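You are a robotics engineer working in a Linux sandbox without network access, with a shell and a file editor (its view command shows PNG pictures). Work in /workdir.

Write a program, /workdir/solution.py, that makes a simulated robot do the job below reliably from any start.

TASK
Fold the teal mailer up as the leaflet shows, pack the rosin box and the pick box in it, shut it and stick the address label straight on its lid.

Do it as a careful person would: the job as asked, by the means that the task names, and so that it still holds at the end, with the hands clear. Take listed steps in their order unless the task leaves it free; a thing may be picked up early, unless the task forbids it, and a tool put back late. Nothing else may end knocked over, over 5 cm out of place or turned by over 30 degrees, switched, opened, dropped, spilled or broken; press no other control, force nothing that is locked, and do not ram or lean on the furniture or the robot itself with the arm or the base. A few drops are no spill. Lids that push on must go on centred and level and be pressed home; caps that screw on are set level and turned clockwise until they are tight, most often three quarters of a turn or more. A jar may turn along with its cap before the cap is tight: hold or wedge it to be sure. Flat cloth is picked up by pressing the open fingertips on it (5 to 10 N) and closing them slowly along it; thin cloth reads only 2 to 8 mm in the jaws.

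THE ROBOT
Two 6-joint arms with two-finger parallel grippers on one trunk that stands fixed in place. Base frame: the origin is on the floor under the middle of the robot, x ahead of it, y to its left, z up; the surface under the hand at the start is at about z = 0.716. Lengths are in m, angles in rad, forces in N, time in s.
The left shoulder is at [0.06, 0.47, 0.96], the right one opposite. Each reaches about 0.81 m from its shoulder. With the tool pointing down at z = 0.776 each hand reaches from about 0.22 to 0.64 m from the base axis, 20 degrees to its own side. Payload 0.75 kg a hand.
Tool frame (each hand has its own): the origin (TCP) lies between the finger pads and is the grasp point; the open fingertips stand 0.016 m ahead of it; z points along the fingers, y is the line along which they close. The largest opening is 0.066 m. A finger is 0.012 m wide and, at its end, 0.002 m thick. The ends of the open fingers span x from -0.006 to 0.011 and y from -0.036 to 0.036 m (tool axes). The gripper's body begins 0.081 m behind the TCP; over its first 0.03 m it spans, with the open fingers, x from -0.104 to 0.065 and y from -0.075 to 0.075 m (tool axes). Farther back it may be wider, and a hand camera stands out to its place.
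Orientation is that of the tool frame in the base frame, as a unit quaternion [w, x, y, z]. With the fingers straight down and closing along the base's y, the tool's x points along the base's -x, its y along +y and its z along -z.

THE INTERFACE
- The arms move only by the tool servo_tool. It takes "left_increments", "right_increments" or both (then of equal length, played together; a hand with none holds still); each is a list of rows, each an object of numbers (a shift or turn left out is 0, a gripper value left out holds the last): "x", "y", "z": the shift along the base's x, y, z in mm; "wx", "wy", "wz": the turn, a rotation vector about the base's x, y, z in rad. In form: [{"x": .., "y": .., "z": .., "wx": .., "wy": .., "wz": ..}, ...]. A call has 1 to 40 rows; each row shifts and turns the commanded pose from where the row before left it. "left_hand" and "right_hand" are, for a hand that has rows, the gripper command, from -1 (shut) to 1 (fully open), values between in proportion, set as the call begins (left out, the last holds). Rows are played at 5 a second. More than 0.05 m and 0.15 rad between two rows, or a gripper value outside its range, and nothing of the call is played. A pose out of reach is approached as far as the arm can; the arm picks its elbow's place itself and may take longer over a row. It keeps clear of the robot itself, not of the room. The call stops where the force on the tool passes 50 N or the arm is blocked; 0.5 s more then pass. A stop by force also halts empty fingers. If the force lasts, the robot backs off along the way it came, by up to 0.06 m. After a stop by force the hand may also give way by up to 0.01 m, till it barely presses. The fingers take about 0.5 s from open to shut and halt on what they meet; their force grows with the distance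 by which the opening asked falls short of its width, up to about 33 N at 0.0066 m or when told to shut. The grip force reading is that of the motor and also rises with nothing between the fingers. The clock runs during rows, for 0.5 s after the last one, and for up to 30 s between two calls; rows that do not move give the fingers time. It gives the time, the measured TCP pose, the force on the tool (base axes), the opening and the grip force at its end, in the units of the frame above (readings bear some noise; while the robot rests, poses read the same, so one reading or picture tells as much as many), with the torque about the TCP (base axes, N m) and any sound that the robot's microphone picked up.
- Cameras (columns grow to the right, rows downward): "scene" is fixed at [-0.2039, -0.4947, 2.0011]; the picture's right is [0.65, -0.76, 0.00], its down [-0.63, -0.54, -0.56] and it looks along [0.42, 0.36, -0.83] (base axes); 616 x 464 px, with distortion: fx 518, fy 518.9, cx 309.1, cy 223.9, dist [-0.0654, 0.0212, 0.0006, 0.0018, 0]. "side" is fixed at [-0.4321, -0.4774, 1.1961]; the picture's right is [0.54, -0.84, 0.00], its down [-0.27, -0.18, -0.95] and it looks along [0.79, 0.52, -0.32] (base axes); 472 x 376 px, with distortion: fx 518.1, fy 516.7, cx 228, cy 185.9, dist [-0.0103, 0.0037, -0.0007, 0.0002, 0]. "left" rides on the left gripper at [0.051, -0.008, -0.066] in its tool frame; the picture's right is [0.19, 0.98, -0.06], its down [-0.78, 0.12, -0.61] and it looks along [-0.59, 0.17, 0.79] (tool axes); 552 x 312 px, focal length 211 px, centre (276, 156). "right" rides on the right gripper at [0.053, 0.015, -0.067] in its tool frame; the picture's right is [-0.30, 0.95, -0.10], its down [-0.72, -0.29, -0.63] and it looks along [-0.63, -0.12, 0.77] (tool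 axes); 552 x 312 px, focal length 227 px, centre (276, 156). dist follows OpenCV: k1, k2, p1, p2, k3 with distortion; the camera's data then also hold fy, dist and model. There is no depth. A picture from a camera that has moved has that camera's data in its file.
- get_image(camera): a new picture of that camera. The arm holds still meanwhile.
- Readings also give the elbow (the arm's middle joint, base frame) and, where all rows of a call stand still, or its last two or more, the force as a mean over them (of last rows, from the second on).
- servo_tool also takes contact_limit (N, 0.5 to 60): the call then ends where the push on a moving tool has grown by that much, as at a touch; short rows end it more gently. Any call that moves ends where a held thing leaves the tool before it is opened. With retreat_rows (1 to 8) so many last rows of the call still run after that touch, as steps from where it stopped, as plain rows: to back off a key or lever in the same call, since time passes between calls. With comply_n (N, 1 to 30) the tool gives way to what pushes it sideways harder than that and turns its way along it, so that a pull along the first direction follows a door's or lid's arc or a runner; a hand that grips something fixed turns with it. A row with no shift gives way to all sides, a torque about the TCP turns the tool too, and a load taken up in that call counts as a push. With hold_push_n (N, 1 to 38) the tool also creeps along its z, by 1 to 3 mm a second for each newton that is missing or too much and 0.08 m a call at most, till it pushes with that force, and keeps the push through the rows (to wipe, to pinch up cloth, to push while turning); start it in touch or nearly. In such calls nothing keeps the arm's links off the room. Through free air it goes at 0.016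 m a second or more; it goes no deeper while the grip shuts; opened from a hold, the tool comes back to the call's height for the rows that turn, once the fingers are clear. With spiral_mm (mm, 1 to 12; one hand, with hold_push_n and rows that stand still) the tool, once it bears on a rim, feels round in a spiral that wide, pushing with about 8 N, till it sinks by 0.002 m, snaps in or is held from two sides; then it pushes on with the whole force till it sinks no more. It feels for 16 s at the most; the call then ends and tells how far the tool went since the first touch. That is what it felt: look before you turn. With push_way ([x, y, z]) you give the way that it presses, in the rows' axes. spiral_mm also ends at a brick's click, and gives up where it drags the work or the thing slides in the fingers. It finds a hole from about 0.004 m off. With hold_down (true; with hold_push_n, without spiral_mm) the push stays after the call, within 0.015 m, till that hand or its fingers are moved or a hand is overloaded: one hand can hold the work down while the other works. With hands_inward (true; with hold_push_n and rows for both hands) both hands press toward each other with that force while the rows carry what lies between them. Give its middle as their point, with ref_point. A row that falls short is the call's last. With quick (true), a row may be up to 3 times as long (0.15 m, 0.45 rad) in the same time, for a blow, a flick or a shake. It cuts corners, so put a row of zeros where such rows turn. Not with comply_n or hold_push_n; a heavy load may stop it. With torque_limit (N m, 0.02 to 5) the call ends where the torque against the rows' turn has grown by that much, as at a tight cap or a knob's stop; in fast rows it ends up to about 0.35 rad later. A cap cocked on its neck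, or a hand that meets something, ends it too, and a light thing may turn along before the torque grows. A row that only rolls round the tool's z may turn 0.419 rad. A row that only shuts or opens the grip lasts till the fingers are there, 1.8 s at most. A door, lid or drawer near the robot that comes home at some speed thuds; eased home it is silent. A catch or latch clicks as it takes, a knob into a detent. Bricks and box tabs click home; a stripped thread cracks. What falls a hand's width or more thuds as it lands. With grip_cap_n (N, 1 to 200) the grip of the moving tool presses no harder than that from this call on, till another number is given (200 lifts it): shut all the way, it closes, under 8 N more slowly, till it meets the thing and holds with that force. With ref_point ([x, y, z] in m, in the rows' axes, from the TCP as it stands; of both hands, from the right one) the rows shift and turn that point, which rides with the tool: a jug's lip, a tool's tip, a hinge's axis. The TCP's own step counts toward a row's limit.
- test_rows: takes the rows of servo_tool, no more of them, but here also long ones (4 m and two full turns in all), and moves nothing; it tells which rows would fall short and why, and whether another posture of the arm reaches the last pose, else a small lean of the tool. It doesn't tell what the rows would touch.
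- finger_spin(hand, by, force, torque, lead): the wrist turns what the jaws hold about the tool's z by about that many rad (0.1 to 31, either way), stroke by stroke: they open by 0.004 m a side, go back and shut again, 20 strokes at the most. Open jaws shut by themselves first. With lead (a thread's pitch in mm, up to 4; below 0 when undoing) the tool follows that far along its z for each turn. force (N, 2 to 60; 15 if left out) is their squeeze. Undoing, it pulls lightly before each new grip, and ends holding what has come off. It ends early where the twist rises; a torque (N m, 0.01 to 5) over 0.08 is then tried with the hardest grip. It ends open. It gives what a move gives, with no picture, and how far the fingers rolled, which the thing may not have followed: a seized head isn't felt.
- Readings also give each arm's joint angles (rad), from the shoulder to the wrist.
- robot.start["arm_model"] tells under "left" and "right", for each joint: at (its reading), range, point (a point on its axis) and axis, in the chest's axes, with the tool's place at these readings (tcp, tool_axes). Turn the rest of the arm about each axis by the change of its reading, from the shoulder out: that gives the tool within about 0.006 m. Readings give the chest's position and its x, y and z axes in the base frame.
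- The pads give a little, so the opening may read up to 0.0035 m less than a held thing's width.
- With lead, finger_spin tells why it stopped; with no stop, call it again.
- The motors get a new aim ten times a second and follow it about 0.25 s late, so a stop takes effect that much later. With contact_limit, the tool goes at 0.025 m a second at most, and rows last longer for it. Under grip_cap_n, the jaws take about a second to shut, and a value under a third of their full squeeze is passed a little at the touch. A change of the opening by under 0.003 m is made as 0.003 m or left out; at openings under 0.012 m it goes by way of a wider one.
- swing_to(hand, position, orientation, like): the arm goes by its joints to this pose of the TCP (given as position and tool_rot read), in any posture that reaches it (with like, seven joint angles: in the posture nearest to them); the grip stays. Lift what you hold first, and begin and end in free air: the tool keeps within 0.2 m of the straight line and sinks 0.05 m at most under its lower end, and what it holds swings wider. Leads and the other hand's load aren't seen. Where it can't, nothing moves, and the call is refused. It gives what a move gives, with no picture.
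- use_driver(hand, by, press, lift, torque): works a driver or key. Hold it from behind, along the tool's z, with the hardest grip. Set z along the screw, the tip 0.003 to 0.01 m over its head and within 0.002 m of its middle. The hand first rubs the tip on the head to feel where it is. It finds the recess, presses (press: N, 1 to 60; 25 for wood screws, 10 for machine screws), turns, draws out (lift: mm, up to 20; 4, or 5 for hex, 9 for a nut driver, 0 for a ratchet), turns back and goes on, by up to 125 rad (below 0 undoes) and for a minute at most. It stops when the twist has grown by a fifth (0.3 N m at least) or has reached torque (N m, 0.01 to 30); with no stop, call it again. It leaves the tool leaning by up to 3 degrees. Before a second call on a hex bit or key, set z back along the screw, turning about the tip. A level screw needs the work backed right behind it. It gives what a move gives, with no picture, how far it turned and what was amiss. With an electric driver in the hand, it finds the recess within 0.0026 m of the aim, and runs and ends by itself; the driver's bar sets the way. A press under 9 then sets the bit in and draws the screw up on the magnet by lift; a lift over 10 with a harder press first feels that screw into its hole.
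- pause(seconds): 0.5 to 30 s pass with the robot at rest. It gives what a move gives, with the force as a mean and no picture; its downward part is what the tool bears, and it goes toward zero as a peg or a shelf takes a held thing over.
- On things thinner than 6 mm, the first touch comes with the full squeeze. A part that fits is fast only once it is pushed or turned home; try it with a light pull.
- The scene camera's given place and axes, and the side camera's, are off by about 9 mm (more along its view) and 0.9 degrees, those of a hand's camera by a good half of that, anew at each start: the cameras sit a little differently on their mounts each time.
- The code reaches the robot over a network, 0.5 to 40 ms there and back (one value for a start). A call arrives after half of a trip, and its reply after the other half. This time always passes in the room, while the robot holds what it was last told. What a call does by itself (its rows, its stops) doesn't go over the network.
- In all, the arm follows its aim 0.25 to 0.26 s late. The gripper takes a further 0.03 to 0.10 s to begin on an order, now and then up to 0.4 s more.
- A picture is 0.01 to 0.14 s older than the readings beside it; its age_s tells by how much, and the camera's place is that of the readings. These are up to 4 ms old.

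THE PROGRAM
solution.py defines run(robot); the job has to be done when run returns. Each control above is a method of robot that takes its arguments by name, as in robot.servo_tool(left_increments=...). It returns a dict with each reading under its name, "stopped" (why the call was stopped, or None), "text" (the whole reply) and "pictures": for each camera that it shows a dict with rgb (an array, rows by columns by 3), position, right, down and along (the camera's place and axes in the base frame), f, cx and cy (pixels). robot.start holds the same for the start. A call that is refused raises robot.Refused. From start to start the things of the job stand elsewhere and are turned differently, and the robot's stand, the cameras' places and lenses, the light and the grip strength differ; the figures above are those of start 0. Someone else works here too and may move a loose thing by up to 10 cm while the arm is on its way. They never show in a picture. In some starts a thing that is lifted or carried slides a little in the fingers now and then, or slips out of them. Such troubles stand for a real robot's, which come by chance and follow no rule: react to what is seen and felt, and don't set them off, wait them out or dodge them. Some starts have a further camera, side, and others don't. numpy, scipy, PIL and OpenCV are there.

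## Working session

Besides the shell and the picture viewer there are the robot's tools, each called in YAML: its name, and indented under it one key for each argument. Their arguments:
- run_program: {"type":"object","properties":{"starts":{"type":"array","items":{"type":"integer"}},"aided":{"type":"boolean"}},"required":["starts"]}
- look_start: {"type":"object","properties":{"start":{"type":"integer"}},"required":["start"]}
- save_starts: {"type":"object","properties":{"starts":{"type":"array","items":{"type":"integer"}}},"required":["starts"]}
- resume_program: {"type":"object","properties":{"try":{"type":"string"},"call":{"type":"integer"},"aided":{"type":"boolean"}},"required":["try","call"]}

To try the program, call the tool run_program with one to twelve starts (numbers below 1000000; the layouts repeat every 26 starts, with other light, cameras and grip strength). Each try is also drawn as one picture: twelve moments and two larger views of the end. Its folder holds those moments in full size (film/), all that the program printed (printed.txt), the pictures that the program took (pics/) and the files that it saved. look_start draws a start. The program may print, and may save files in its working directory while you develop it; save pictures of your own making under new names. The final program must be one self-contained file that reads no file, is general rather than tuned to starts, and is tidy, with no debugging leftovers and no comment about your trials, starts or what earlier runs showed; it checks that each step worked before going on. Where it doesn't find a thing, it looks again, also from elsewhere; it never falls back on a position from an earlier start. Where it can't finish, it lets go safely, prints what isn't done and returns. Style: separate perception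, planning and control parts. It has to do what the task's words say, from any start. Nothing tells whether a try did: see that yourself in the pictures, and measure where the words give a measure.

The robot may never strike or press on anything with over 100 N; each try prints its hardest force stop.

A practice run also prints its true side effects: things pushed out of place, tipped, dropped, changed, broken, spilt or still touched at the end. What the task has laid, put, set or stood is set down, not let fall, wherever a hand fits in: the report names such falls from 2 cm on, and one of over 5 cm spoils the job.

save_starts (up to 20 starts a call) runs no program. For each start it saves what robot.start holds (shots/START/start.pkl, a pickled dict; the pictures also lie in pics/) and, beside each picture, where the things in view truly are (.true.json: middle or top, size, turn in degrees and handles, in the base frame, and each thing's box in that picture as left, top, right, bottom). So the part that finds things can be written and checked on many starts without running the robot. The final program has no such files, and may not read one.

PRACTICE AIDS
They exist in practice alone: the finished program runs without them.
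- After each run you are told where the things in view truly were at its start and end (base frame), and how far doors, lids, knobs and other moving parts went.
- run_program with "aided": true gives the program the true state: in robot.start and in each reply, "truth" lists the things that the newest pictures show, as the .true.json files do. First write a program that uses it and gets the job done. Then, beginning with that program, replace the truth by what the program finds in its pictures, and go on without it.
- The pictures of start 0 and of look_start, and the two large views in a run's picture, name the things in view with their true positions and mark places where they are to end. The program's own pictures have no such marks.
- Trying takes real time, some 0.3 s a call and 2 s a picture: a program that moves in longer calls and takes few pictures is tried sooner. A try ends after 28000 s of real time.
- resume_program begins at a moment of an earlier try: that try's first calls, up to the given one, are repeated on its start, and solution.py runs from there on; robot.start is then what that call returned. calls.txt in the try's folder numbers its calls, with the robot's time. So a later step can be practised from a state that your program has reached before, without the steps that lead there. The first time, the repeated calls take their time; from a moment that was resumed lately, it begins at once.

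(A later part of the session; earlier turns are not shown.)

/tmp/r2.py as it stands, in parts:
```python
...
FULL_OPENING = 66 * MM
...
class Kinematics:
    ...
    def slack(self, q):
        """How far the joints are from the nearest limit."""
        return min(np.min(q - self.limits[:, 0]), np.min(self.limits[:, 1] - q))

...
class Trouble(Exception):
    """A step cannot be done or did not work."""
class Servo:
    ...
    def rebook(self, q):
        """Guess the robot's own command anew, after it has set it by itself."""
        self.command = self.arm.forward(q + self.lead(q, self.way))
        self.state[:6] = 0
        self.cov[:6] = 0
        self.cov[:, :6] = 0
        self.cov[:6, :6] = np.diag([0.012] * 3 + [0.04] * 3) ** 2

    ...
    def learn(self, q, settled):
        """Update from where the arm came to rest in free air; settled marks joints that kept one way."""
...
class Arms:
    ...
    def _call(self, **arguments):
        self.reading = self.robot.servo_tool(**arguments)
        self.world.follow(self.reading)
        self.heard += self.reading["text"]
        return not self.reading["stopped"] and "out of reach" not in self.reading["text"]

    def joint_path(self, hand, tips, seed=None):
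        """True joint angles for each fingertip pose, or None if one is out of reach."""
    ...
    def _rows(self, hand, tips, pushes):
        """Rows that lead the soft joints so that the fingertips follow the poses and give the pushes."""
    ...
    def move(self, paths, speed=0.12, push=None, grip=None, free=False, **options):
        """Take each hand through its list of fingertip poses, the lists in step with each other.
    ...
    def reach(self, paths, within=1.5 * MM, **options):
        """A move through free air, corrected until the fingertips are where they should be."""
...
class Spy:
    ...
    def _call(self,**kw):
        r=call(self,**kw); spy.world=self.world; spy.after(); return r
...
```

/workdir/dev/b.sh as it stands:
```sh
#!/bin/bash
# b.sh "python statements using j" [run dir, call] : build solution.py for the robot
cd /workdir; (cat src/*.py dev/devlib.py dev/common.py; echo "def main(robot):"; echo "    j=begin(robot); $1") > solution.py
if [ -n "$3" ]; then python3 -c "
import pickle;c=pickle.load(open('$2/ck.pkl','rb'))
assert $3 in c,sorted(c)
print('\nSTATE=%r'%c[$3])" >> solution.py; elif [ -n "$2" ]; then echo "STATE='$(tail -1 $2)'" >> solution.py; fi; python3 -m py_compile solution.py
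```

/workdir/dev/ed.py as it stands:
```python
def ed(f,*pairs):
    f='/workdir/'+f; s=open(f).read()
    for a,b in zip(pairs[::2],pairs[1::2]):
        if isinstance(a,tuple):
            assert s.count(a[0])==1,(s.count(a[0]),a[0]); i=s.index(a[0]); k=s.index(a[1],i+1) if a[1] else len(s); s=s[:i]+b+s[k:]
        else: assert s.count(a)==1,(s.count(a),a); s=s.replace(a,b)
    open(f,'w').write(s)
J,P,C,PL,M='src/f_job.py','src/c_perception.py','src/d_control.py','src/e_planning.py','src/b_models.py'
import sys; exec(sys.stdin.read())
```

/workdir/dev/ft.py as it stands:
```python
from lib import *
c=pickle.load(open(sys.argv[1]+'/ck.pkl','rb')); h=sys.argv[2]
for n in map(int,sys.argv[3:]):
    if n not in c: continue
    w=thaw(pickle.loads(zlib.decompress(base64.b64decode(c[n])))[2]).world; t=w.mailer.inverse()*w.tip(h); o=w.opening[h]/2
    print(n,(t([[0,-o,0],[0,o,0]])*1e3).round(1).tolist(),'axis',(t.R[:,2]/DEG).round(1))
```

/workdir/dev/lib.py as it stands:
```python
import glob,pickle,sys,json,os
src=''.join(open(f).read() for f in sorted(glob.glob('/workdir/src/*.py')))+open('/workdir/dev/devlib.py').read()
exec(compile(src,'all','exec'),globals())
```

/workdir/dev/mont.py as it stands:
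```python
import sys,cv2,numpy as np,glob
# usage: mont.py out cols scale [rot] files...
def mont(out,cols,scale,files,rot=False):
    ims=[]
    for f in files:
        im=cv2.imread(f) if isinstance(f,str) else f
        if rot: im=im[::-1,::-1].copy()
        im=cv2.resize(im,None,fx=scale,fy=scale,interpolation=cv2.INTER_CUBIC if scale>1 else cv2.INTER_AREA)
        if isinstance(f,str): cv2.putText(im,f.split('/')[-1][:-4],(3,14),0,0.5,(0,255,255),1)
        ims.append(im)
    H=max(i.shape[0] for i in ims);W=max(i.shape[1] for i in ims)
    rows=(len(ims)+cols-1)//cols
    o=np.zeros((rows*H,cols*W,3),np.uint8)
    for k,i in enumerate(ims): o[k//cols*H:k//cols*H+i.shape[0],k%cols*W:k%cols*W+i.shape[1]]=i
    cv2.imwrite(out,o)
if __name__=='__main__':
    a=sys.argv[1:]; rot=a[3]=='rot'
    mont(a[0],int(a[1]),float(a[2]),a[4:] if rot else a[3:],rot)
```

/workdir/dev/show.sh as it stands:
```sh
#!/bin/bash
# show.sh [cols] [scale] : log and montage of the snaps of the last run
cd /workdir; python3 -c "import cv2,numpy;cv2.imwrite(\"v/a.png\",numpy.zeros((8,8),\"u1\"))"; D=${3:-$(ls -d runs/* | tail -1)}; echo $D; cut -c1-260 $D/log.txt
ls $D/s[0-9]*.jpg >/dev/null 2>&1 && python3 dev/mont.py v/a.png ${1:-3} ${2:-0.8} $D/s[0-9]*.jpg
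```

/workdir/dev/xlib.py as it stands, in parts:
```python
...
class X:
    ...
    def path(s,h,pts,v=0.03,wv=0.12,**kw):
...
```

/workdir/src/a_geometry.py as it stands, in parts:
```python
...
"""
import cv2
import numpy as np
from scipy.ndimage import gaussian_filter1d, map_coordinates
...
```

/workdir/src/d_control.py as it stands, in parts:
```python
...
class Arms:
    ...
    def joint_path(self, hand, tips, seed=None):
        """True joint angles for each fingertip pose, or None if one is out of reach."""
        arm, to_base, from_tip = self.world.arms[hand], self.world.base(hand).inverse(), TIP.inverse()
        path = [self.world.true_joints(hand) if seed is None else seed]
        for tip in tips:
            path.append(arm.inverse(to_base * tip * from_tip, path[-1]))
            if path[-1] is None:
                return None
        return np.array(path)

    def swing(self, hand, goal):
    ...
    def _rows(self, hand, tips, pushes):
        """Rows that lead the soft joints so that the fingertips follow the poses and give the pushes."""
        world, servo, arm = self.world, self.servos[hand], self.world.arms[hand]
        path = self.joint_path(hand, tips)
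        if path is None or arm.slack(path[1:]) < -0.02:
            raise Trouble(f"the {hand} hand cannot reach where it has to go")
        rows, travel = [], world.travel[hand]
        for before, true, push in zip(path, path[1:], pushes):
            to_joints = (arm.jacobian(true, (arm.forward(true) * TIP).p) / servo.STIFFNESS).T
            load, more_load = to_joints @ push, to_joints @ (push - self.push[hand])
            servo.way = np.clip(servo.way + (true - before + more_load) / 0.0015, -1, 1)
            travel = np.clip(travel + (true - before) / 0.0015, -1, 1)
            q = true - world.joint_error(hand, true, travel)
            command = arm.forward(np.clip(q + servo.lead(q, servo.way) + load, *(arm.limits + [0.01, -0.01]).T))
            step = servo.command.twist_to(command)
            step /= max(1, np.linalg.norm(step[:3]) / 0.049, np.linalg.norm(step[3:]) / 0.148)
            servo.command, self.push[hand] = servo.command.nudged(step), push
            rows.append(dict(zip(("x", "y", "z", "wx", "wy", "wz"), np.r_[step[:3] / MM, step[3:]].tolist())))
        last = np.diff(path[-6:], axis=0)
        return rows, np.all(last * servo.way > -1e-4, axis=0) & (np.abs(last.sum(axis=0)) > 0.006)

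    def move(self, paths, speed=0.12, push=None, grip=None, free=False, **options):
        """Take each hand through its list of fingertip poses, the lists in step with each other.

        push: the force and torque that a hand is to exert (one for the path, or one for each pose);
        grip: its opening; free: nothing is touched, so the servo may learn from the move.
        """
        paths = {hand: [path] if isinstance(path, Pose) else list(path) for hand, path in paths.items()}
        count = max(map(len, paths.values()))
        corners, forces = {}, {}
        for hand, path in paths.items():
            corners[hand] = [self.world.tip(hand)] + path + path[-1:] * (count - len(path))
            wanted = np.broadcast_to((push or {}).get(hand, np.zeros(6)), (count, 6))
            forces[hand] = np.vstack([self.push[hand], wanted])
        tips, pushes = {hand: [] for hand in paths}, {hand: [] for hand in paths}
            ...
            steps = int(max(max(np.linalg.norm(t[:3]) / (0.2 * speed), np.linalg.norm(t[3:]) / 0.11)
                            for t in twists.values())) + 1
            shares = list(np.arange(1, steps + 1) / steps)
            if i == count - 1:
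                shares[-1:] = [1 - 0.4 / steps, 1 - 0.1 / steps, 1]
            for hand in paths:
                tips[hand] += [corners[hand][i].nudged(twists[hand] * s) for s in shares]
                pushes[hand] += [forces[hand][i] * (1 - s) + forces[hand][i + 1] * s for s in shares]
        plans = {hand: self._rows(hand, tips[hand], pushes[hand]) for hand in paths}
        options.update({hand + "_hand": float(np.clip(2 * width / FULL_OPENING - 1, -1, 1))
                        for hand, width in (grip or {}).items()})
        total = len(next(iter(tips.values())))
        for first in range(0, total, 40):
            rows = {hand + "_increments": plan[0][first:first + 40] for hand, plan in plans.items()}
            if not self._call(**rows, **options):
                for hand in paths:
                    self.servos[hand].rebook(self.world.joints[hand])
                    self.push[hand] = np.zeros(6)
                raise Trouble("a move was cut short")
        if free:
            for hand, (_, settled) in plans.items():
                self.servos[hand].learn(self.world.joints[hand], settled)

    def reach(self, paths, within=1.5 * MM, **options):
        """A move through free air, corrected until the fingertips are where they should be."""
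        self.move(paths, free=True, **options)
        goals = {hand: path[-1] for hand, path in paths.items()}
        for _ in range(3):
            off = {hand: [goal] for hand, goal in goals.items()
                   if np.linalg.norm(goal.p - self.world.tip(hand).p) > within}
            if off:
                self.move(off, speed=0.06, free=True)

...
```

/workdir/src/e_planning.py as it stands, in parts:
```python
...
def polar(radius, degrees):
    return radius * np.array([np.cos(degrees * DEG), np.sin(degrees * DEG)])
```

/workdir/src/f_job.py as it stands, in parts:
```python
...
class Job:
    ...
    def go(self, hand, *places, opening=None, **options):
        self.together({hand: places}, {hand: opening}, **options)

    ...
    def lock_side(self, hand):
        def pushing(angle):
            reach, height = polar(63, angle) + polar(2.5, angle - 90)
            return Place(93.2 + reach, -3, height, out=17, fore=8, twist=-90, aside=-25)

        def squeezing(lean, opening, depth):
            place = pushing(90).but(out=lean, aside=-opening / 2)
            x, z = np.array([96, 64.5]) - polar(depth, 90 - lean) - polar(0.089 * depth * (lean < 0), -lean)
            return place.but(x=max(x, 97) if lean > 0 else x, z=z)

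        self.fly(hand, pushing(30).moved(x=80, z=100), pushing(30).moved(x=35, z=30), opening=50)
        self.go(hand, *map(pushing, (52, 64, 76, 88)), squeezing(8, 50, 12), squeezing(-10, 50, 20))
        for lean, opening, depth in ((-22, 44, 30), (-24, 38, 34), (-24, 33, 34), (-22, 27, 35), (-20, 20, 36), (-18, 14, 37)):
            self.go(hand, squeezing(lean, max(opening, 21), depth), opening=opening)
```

resume_program:
  try: "036_start13"
  call: 162
  aided: true

```text
start 13: the program ran to its end; ended at 360 s after 10 calls; force stops 1, the hardest at 59 N; side effects: kit mailer right side is still touched; kit mailer left roll is still touched; picture: runs/040_start13/film.png
truly, at the start (base frame, m): teal mailer middle [0.331, 0.014, 0.727], turned -101.0 degrees; rosin box middle [0.228, 0.272, 0.736], turned -67.0 degrees; teal mailer inside top [0.335, 0.013, 0.729], turned -101.0 degrees; pick box middle [0.398, 0.339, 0.735], turned 32.0 degrees; address label middle [0.462, -0.254, 0.801], turned -101.0 degrees; teal mailer right outer wall middle [0.308, -0.109, 0.727], turned to -0.0 degrees (shut 90.0, open 0.0); teal mailer right wall top middle [0.301, -0.143, 0.727], turned to 0.0 degrees (shut 90.0, open 0.0); teal mailer right back ear middle [0.393, -0.113, 0.727], turned to 0.0 degrees (shut 90.0, open 0.0); teal mailer right inner wall middle [0.295, -0.177, 0.727], turned to 0.0 degrees (shut 90.0, open 0.0); teal mailer right front ear middle [0.227, -0.082, 0.727], turned to -0.0 degrees (shut 90.0, open 0.0); teal mailer back wall middle [0.415, -0.002, 0.727], turned to -0.0 degrees (shut 90.0, open 0.0); teal mailer right lid wing middle [0.478, -0.12, 0.727], turned to 0.0 degrees (shut 90.0, open 0.0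); teal mailer front wall middle [0.247, 0.03, 0.727], turned to 0.0 degrees (shut 90.0, open 0.0); teal mailer lid middle [0.497, -0.017, 0.727], turned to -0.0 degrees (shut 90.0, open 0.0); label feeder middle [0.502, -0.262, 0.763], turned -101.0 degrees; teal mailer left inner wall middle [0.366, 0.205, 0.727], turned to 0.0 degrees (shut 90.0, open 0.0)
truly, at the end (base frame, m): teal mailer middle [0.38, 0.038, 0.727], turned -94.0 degrees; rosin box middle [0.228, 0.272, 0.736], turned -67.0 degrees; teal mailer inside top [0.384, 0.038, 0.729], turned -94.0 degrees; pick box middle [0.398, 0.339, 0.735], turned 32.0 degrees; address label middle [0.462, -0.254, 0.801], turned -101.0 degrees; teal mailer right wall top middle [0.37, -0.122, 0.727], turned to 1.3 degrees (shut 90.0, open 0.0); teal mailer left wall top middle [0.386, 0.128, 0.79], turned to 92.7 degrees (shut 90.0, open 0.0); teal mailer left inner wall middle [0.384, 0.099, 0.773], turned to 30.0 degrees (shut 90.0, open 0.0); teal mailer right outer wall middle [0.372, -0.087, 0.727], turned to -0.0 degrees (shut 90.0, open 0.0); teal mailer right inner wall middle [0.367, -0.156, 0.728], turned to -0.0 degrees (shut 90.0, open 0.0); teal mailer left outer wall middle [0.386, 0.131, 0.759], turned to 89.6 degrees (shut 90.0, open 0.0); teal mailer left front ear middle [0.354, 0.128, 0.759], turned to 94.2 degrees (shut 90.0, open 0.0); teal mailer left back ear middle [0.418, 0.124, 0.759], turned to 94.2 degrees (shut 90.0, open 0.0); teal mailer right front ear middle [0.311, -0.071, 0.757], turned to -13.1 degrees (shut 90.0, open 0.0); teal mailer right back ear middle [0.435, -0.079, 0.757], turned to -16.1 degrees (shut 90.0, open 0.0); teal mailer left lid wing middle [0.448, 0.139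, 0.843], turned to 0.9 degrees (shut 90.0, open 0.0)
truly, parts that move: teal mailer right outer wall turns from 90 (shut) to 0 (open) degrees: -0 at the start, -0.8 to -0 on the way, -0 at the end; teal mailer right wall top turns from 90 (shut) to 0 (open) degrees: 0 at the start, 0 to 1.5 on the way, 1.3 at the end; teal mailer right back ear turns from 90 (shut) to 0 (open) degrees: 0 at the start, -16.1 to 0 on the way, -16.1 at the end; teal mailer right inner wall turns from 90 (shut) to 0 (open) degrees: 0 at the start, 0 to 0 on the way, -0 at the end; teal mailer right front ear turns from 90 (shut) to 0 (open) degrees: -0 at the start, -13.1 to -0 on the way, -13.1 at the end; teal mailer back wall turns from 90 (shut) to 0 (open) degrees: -0 at the start, -0 to 85.2 on the way, 85.2 at the end; teal mailer right lid wing turns from 90 (shut) to 0 (open) degrees: 0 at the start, 0 to 0 on the way, -0 at the end; teal mailer front wall turns from 90 (shut) to 0 (open) degrees: 0 at the start, 0 to 85.2 on the way, 85.2 at the end
```

```bash
cd /workdir && dev/show.sh 2 1; python3 dev/ft.py $(ls -d runs/* | tail -1) left 166 167 168 169 170 171 175
```

```text
runs/040_start13
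163 R 146,0,14 w59.7 | front=85 back=85 LFE=89? LBE=89? LO=50? LT=55 LI=39 LW=1 RFE=-13 RBE=-16 RT=1 M378,38,727/-93
164 R 146,0,5 F3,-3,36 | M379,38,727/-93
165 L -161,-4,67 w49.8 |
166 L -63,-2,61 e10,1,21 F-4,-10,22 w50.5 | LFE=90 LBE=90 LO=90 LT=94 M379,38,727/-94
167 L -69,0,57 e15,2,29 F-2,-9,26 w45.5 | LFE=89 LBE=89 LO=88 LT=95 LI=38
168 L -73,0,58 e17,2,33 F5,-6,29 w38.6 | LT=96 LI=28 RO=-1
169 L -74,0,59 e18,2,33 F8,-5,39 w34.3 | LI=26 RT=2
170 L -76,0,60 e17,3,34 F7,-5,43 w29.4 | LFE=90 LBE=90 LT=97 LI=30
171 L -77,0,61 e19,2,35 F6,-7,44 w22.4 | LFE=95 LBE=95 LO=91 LT=96
172 L -80,0,62 e14,3,37 w16.5 | LFE=94 LBE=94 LO=90 LT=93 RT=1 M380,38,727/-94 stopped in row 2 (left hand): the force on the tool passed its limit at 59 N (the readings are from after the stop); the commanded
EXC Trouble('a move was cut short') lock_side>go>together>_move>move
   self.arms.move({hand: self.poses(hand, path) for hand, path in places.items()},
166 [[-88.3, -2.0, 64.7], [-38.3, -1.1, 57.4]] axis [ -8.4   9.  -55.9]
167 [[-90.5, -1.4, 64.7], [-47.7, 1.0, 49.4]] axis [-19.5   9.7 -53. ]
168 [[-91.1, -1.2, 64.5], [-55.1, 1.1, 50.6]] axis [-20.9  10.  -52.4]
169 [[-90.3, -0.9, 64.8], [-58.4, 1.0, 52.4]] axis [-21.   10.2 -52.3]
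170 [[-90.2, -0.5, 64.6], [-62.6, 1.0, 54.7]] axis [-19.5  10.2 -52.9]
171 [[-87.4, -0.6, 64.6], [-66.0, 0.4, 57.9]] axis [-17.3  10.3 -53.6]
```

```bash
cd /workdir && python3 dev/ed.py <<'E'
ed(J,"polar(63, angle) + polar(2.5, angle - 90)","polar(np.interp(angle, (50, 80), (62, 54)), angle) + polar(2.5, angle - 90)","map(pushing, (52, 64, 76, 88))","map(pushing, (45, 55, 65, 76, 88))")
E
dev/b.sh "j.hold('right');j.lock_side('left');j.arms.robot.pause(seconds=2);snap('left','right')" runs/036_start13 162
```

```text
(no output)
```

resume_program:
  try: "036_start13"
  call: 162
  aided: true

```text
start 13: the program ran to its end; ended at 357 s after 8 calls; force stops 0; side effects: kit mailer right side is still touched; kit mailer left inner is still touched; picture: runs/041_start13/film.png
truly, at the start (base frame, m): teal mailer middle [0.331, 0.014, 0.727], turned -101.0 degrees; rosin box middle [0.228, 0.272, 0.736], turned -67.0 degrees; teal mailer inside top [0.335, 0.013, 0.729], turned -101.0 degrees; pick box middle [0.398, 0.339, 0.735], turned 32.0 degrees; address label middle [0.462, -0.254, 0.801], turned -101.0 degrees; teal mailer right outer wall middle [0.308, -0.109, 0.727], turned to -0.0 degrees (shut 90.0, open 0.0); teal mailer right wall top middle [0.301, -0.143, 0.727], turned to 0.0 degrees (shut 90.0, open 0.0); teal mailer right back ear middle [0.393, -0.113, 0.727], turned to 0.0 degrees (shut 90.0, open 0.0); teal mailer right inner wall middle [0.295, -0.177, 0.727], turned to 0.0 degrees (shut 90.0, open 0.0); teal mailer right front ear middle [0.227, -0.082, 0.727], turned to -0.0 degrees (shut 90.0, open 0.0); teal mailer back wall middle [0.415, -0.002, 0.727], turned to -0.0 degrees (shut 90.0, open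 0.0); teal mailer right lid wing middle [0.478, -0.12, 0.727], turned to 0.0 degrees (shut 90.0, open 0.0); teal mailer front wall middle [0.247, 0.03, 0.727], turned to 0.0 degrees (shut 90.0, open 0.0); teal mailer lid middle [0.497, -0.017, 0.727], turned to -0.0 degrees (shut 90.0, open 0.0); label feeder middle [0.502, -0.262, 0.763], turned -101.0 degrees; teal mailer left inner wall middle [0.366, 0.205, 0.727], turned to 0.0 degrees (shut 90.0, open 0.0)
truly, at the end (base frame, m): teal mailer middle [0.379, 0.038, 0.727], turned -93.0 degrees; rosin box middle [0.228, 0.272, 0.736], turned -67.0 degrees; teal mailer inside top [0.383, 0.038, 0.729], turned -93.0 degrees; pick box middle [0.398, 0.339, 0.735], turned 32.0 degrees; address label middle [0.462, -0.254, 0.801], turned -101.0 degrees; teal mailer left inner wall middle [0.383, 0.12, 0.761], turned to 95.1 degrees (shut 90.0, open 0.0); teal mailer left outer wall middle [0.384, 0.131, 0.759], turned to 89.2 degrees (shut 90.0, open 0.0); teal mailer right wall top middle [0.369, -0.122, 0.727], turned to 1.0 degrees (shut 90.0, open 0.0); teal mailer left wall top middle [0.384, 0.128, 0.791], turned to 75.8 degrees (shut 90.0, open 0.0); teal mailer left front ear middle [0.351, 0.13, 0.759], turned to 89.4 degrees (shut 90.0, open 0.0); teal mailer right outer wall middle [0.371, -0.087, 0.727], turned to 0.0 degrees (shut 90.0, open 0.0); teal mailer right inner wall middle [0.367, -0.156, 0.728], turned to -0.0 degrees (shut 90.0, open 0.0); teal mailer left back ear middle [0.417, 0.126, 0.759], turned to 89.4 degrees (shut 90.0, open 0.0); teal mailer right front ear middle [0.31, -0.071, 0.757], turned to -13.1 degrees (shut 90.0, open 0.0); teal mailer right back ear middle [0.435, -0.079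, 0.757], turned to -16.1 degrees (shut 90.0, open 0.0); teal mailer front wall middle [0.322, 0.041, 0.758], turned to 85.3 degrees (shut 90.0, open 0.0)
truly, parts that move: teal mailer right outer wall turns from 90 (shut) to 0 (open) degrees: -0 at the start, -0.1 to -0 on the way, 0 at the end; teal mailer right wall top turns from 90 (shut) to 0 (open) degrees: 0 at the start, 0 to 1 on the way, 1 at the end; teal mailer right back ear turns from 90 (shut) to 0 (open) degrees: 0 at the start, -16.1 to 0 on the way, -16.1 at the end; teal mailer right inner wall turns from 90 (shut) to 0 (open) degrees: 0 at the start, 0 to 0 on the way, -0 at the end; teal mailer right front ear turns from 90 (shut) to 0 (open) degrees: -0 at the start, -13.1 to -0 on the way, -13.1 at the end; teal mailer back wall turns from 90 (shut) to 0 (open) degrees: -0 at the start, -0 to 85.2 on the way, 85.2 at the end; teal mailer right lid wing turns from 90 (shut) to 0 (open) degrees: 0 at the start, 0 to 0 on the way, -0 at the end; teal mailer front wall turns from 90 (shut) to 0 (open) degrees: 0 at the start, 0 to 85.4 on the way, 85.3 at the end
```

```bash
cd /workdir && dev/show.sh 2 1; python3 dev/ft.py $(ls -d runs/* | tail -1) left 166 167 168 169 170 171 175
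```

```text
runs/041_start13
163 R 145,0,14 w59.7 | front=85 back=85 LFE=89? LBE=89? LO=50? LT=55 LI=39 LW=1 RFE=-13 RBE=-16 RT=1 M378,38,727/-93
164 R 146,0,5 F2,-4,37 |
165 L -160,-5,66 w49.8 |
166 L -73,-2,42 | LFE=94 LBE=94 LO=88 LT=77 LI=52
167 L -83,-2,30 e1,0,3 w43.9 | LFE=89 LBE=89 LO=89 LT=90 LI=63
168 L -87,-2,28 e2,0,3 w38.0 | LT=96 LI=66
169 L -89,-2,29 e3,0,3 w31.4 | LFE=91 LBE=91 LO=90 LT=80 LI=88
170 L -91,-2,30 e3,0,4 w28.4 | LFE=89 LBE=89 LO=89 LT=76 LI=95 M379,38,727/-93 stopped in row 2 (left hand): the held thing left the tool; the commanded pose is now the measured one
EXC Trouble('a move was cut short') lock_side>go>together>_move>move
   self.arms.move({hand: self.poses(hand, path) for hand, path in places.items()},
166 [[-97.6, -3.1, 46.3], [-48.6, -1.7, 37.9]] axis [ -9.8   7.8 -55.9]
167 [[-103.5, -3.0, 38.2], [-62.7, -0.6, 21.9]] axis [-21.5   7.4 -52.6]
168 [[-104.6, -3.2, 35.2], [-69.8, -1.1, 20.0]] axis [-23.1   7.3 -51.9]
169 [[-103.4, -2.6, 34.8], [-74.7, -0.8, 22.3]] axis [-23.1   7.5 -51.9]
170 [[-104.0, -2.6, 35.3], [-77.7, -1.0, 24.7]] axis [-21.7   7.7 -52.5]
```

```bash
cd /workdir && python3 dev/ed.py <<'E'
ed(C,("        plans = {hand: self._rows","    def reach("),'''        options.update({hand + "_hand": float(np.clip(2 * width / FULL_OPENING - 1, -1, 1))
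                        for hand, width in (grip or {}).items()})
        done, total = 0, len(next(iter(tips.values())))
        if any(self.joint_path(hand, tips[hand]) is None for hand in paths):
            raise Trouble("a hand cannot reach where it has to go")
        while done < total:
            plans = {hand: self._rows(hand, tips[hand][done:done + 40], pushes[hand][done:done + 40]) for hand in paths}
            if self._call(**{hand + "_increments": rows for hand, (rows, _) in plans.items()}, **options):
                done += 40
                continue
            for hand in paths:
                self.servos[hand].rebook(self.world.joints[hand])
                self.push[hand] = np.zeros(6)
            slipped = re.search(r"stopped in row (\\d+).*held thing left", self.reading["text"])
            if carrying or not slipped:
                raise Trouble("a move was cut short")
            done, free = done + int(slipped[1]), False
        if free:
            for hand, (_, settled) in plans.items():
                self.servos[hand].learn(self.world.joints[hand], settled)

''',"grip=None, free=False, **options):","grip=None, free=False, carrying=False, **options):",
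"so the servo may learn from the move.\n","so the servo may learn from the move;\n        carrying: it matters if something slips from the fingers.\n",
"        return np.array(path)\n","        return np.array(path) if arm.slack(np.array(path[1:])) > -0.02 else None\n",
"if path is None or arm.slack(path[1:]) < -0.02:","if path is None:")
ed('src/a_geometry.py',"import cv2\n","import re\n\nimport cv2\n")
ed(J,("        for lean, opening, depth in",None),'''        for lean, opening, depth in ((-24, 42, 32), (-24, 33, 34), (-22, 26, 35), (-19, 0, 36)):
            self.go(hand, squeezing(lean, max(opening, 21), depth), opening=opening)
''')
E
dev/b.sh "j.hold('right');j.lock_side('left');j.arms.robot.pause(seconds=2);snap('left','right')" runs/036_start13 162
```

```text
(no output)
```

resume_program:
  try: "036_start13"
  call: 162
  aided: true

```text
start 13: the program ran to its end; ended at 362 s after 12 calls; force stops 0; side effects: kit mailer right side is still touched; kit mailer left side is still touched; kit mailer left inner is still touched; picture: runs/042_start13/film.png
truly, at the start (base frame, m): teal mailer middle [0.331, 0.014, 0.727], turned -101.0 degrees; rosin box middle [0.228, 0.272, 0.736], turned -67.0 degrees; teal mailer inside top [0.335, 0.013, 0.729], turned -101.0 degrees; pick box middle [0.398, 0.339, 0.735], turned 32.0 degrees; address label middle [0.462, -0.254, 0.801], turned -101.0 degrees; teal mailer right outer wall middle [0.308, -0.109, 0.727], turned to -0.0 degrees (shut 90.0, open 0.0); teal mailer right wall top middle [0.301, -0.143, 0.727], turned to 0.0 degrees (shut 90.0, open 0.0); teal mailer right back ear middle [0.393, -0.113, 0.727], turned to 0.0 degrees (shut 90.0, open 0.0); teal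 mailer right inner wall middle [0.295, -0.177, 0.727], turned to 0.0 degrees (shut 90.0, open 0.0); teal mailer right front ear middle [0.227, -0.082, 0.727], turned to -0.0 degrees (shut 90.0, open 0.0); teal mailer back wall middle [0.415, -0.002, 0.727], turned to -0.0 degrees (shut 90.0, open 0.0); teal mailer right lid wing middle [0.478, -0.12, 0.727], turned to 0.0 degrees (shut 90.0, open 0.0); teal mailer front wall middle [0.247, 0.03, 0.727], turned to 0.0 degrees (shut 90.0, open 0.0); teal mailer lid middle [0.497, -0.017, 0.727], turned to -0.0 degrees (shut 90.0, open 0.0); label feeder middle [0.502, -0.262, 0.763], turned -101.0 degrees; teal mailer left inner wall middle [0.366, 0.205, 0.727], turned to 0.0 degrees (shut 90.0, open 0.0)
truly, at the end (base frame, m): teal mailer middle [0.381, 0.037, 0.727], turned -94.0 degrees; rosin box middle [0.228, 0.272, 0.736], turned -67.0 degrees; teal mailer inside top [0.385, 0.037, 0.729], turned -94.0 degrees; pick box middle [0.398, 0.339, 0.735], turned 32.0 degrees; address label middle [0.462, -0.254, 0.801], turned -101.0 degrees; teal mailer left inner wall middle [0.387, 0.124, 0.762], turned to 114.7 degrees (shut 90.0, open 0.0); teal mailer left outer wall middle [0.387, 0.13, 0.759], turned to 90.4 degrees (shut 90.0, open 0.0); teal mailer right wall top middle [0.37, -0.123, 0.727], turned to 1.0 degrees (shut 90.0, open 0.0); teal mailer left wall top middle [0.387, 0.126, 0.792], turned to 65.1 degrees (shut 90.0, open 0.0); teal mailer left front ear middle [0.354, 0.129, 0.759], turned to 90.0 degrees (shut 90.0, open 0.0); teal mailer right outer wall middle [0.372, -0.088, 0.727], turned to -0.0 degrees (shut 90.0, open 0.0); teal mailer right inner wall middle [0.367, -0.157, 0.728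], turned to -0.0 degrees (shut 90.0, open 0.0); teal mailer left back ear middle [0.42, 0.124, 0.759], turned to 90.0 degrees (shut 90.0, open 0.0); teal mailer right front ear middle [0.311, -0.072, 0.757], turned to -13.1 degrees (shut 90.0, open 0.0); teal mailer right back ear middle [0.436, -0.08, 0.757], turned to -16.1 degrees (shut 90.0, open 0.0); teal mailer front wall middle [0.324, 0.041, 0.758], turned to 85.1 degrees (shut 90.0, open 0.0)
truly, parts that move: teal mailer right outer wall turns from 90 (shut) to 0 (open) degrees: -0 at the start, -0.1 to -0 on the way, -0 at the end; teal mailer right wall top turns from 90 (shut) to 0 (open) degrees: 0 at the start, 0 to 1 on the way, 1 at the end; teal mailer right back ear turns from 90 (shut) to 0 (open) degrees: 0 at the start, -16.1 to 0 on the way, -16.1 at the end; teal mailer right inner wall turns from 90 (shut) to 0 (open) degrees: 0 at the start, 0 to 0 on the way, -0 at the end; teal mailer right front ear turns from 90 (shut) to 0 (open) degrees: -0 at the start, -13.1 to -0 on the way, -13.1 at the end; teal mailer back wall turns from 90 (shut) to 0 (open) degrees: -0 at the start, -0 to 85.2 on the way, 85.2 at the end; teal mailer right lid wing turns from 90 (shut) to 0 (open) degrees: 0 at the start, 0 to 0 on the way, -0 at the end; teal mailer front wall turns from 90 (shut) to 0 (open) degrees: 0 at the start, 0 to 85.3 on the way, 85.1 at the end
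```

```bash
cd /workdir && dev/show.sh 2 1; python3 dev/ft.py $(ls -d runs/* | tail -1) left 166 167 168 169 170 171 173 174 175
```

```text
runs/042_start13
163 R 146,0,14 w59.7 | front=85 back=85 LFE=89? LBE=89? LO=50? LT=55 LI=39 LW=1 RFE=-13 RBE=-16 RT=1 M378,38,727/-93
164 R 146,0,5 F3,-3,36 | M379,38,727/-93
165 L -159,-5,66 w49.8 |
166 L -73,-2,42 e0,0,2 | LFE=94 LBE=94 LO=88 LT=77 LI=52 M379,38,727/-94
167 L -86,-2,28 e2,0,2 w41.9 | LFE=89 LBE=89 LO=89 LT=94 LI=64
168 L -89,-1,29 e3,1,3 w31.4 | LFE=92 LBE=92 LO=90 LT=80 LI=87 stopped in row 3 (left hand): the held thing left the tool; the commanded pose is now the measured one
169 L -91,0,28 e3,2,2 w24.8 | LT=70 LI=105 M381,37,727/-94 stopped in row 2 (left hand): the held thing left the tool; the commanded pose is now the measured one
170 L -92,0,28 e3,2,2 | LFE=90 LBE=90 LT=71 LI=104
171 L -92,0,28 e3,3,2 w16.5 | LT=65 LI=115
172 pause []
174 snap left right | front=85 back=85? LFE=90 LBE=90 LO=90 LT=65 LI=115 LW=1? RFE=-13 RBE=-16 RT=1 M381,37,727/-94
166 [[-97.9, -2.8, 46.5], [-48.9, -1.4, 38.0]] axis [ -9.9   7.6 -55.9]
167 [[-104.8, -3.2, 36.2], [-66.5, -0.7, 19.6]] axis [-23.    7.2 -52. ]
168 [[-103.3, -2.1, 35.3], [-74.5, -0.3, 22.8]] axis [-23.1   7.5 -51.9]
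170 [[-103.2, -0.6, 32.3], [-80.0, 0.6, 23.0]] axis [-21.5   8.  -52.5]
174 [[-99.5, -0.0, 31.2], [-83.9, 0.4, 25.8]] axis [-18.7   8.2 -53.5]
```

```bash
cd /workdir && wc -l src/*.py dev/*.py dev/*.sh && ls runs | tail -20
```

```text
    82 src/a_geometry.py
   164 src/b_models.py
   351 src/c_perception.py
   185 src/d_control.py
    45 src/e_planning.py
   198 src/f_job.py
    27 dev/an1.py
    24 dev/an2.py
    24 dev/an3.py
    23 dev/an4.py
    49 dev/an5.py
    10 dev/an6.py
    17 dev/an7.py
    14 dev/cam.py
    32 dev/common.py
   109 dev/devlib.py
    33 dev/dry.py
     1 dev/e0.py
    16 dev/e1.py
    27 dev/e2.py
     8 dev/e3.py
    13 dev/e4.py
    22 dev/e5.py
    28 dev/e6.py
    16 dev/e7.py
    19 dev/e8.py
    17 dev/e9.py
     9 dev/ed.py
    56 dev/fit0.py
     6 dev/ft.py
    22 dev/geo.py
    14 dev/hinge.py
     9 dev/ik.py
    30 dev/kin.py
    16 dev/lay.py
    11 dev/lay2.py
     3 dev/lib.py
    18 dev/mont.py
    11 dev/ortho.py
    15 dev/rect.py
   184 dev/sim.py
    18 dev/starts.py
     9 dev/tq.py
    46 dev/xlib.py
     7 dev/b.sh
     9 dev/build.sh
     3 dev/f.sh
     5 dev/s.sh
     4 dev/show.sh
     2 dev/v.sh
  2061 total
023_start13
024_start13
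025_start13
026_start13
027_start13
028_start13
029_start13
030_start13
031_start13
032_start13
033_start13
034_start13
035_start13
036_start13
037_start13
038_start13
039_start13
040_start13
041_start13
042_start13
```

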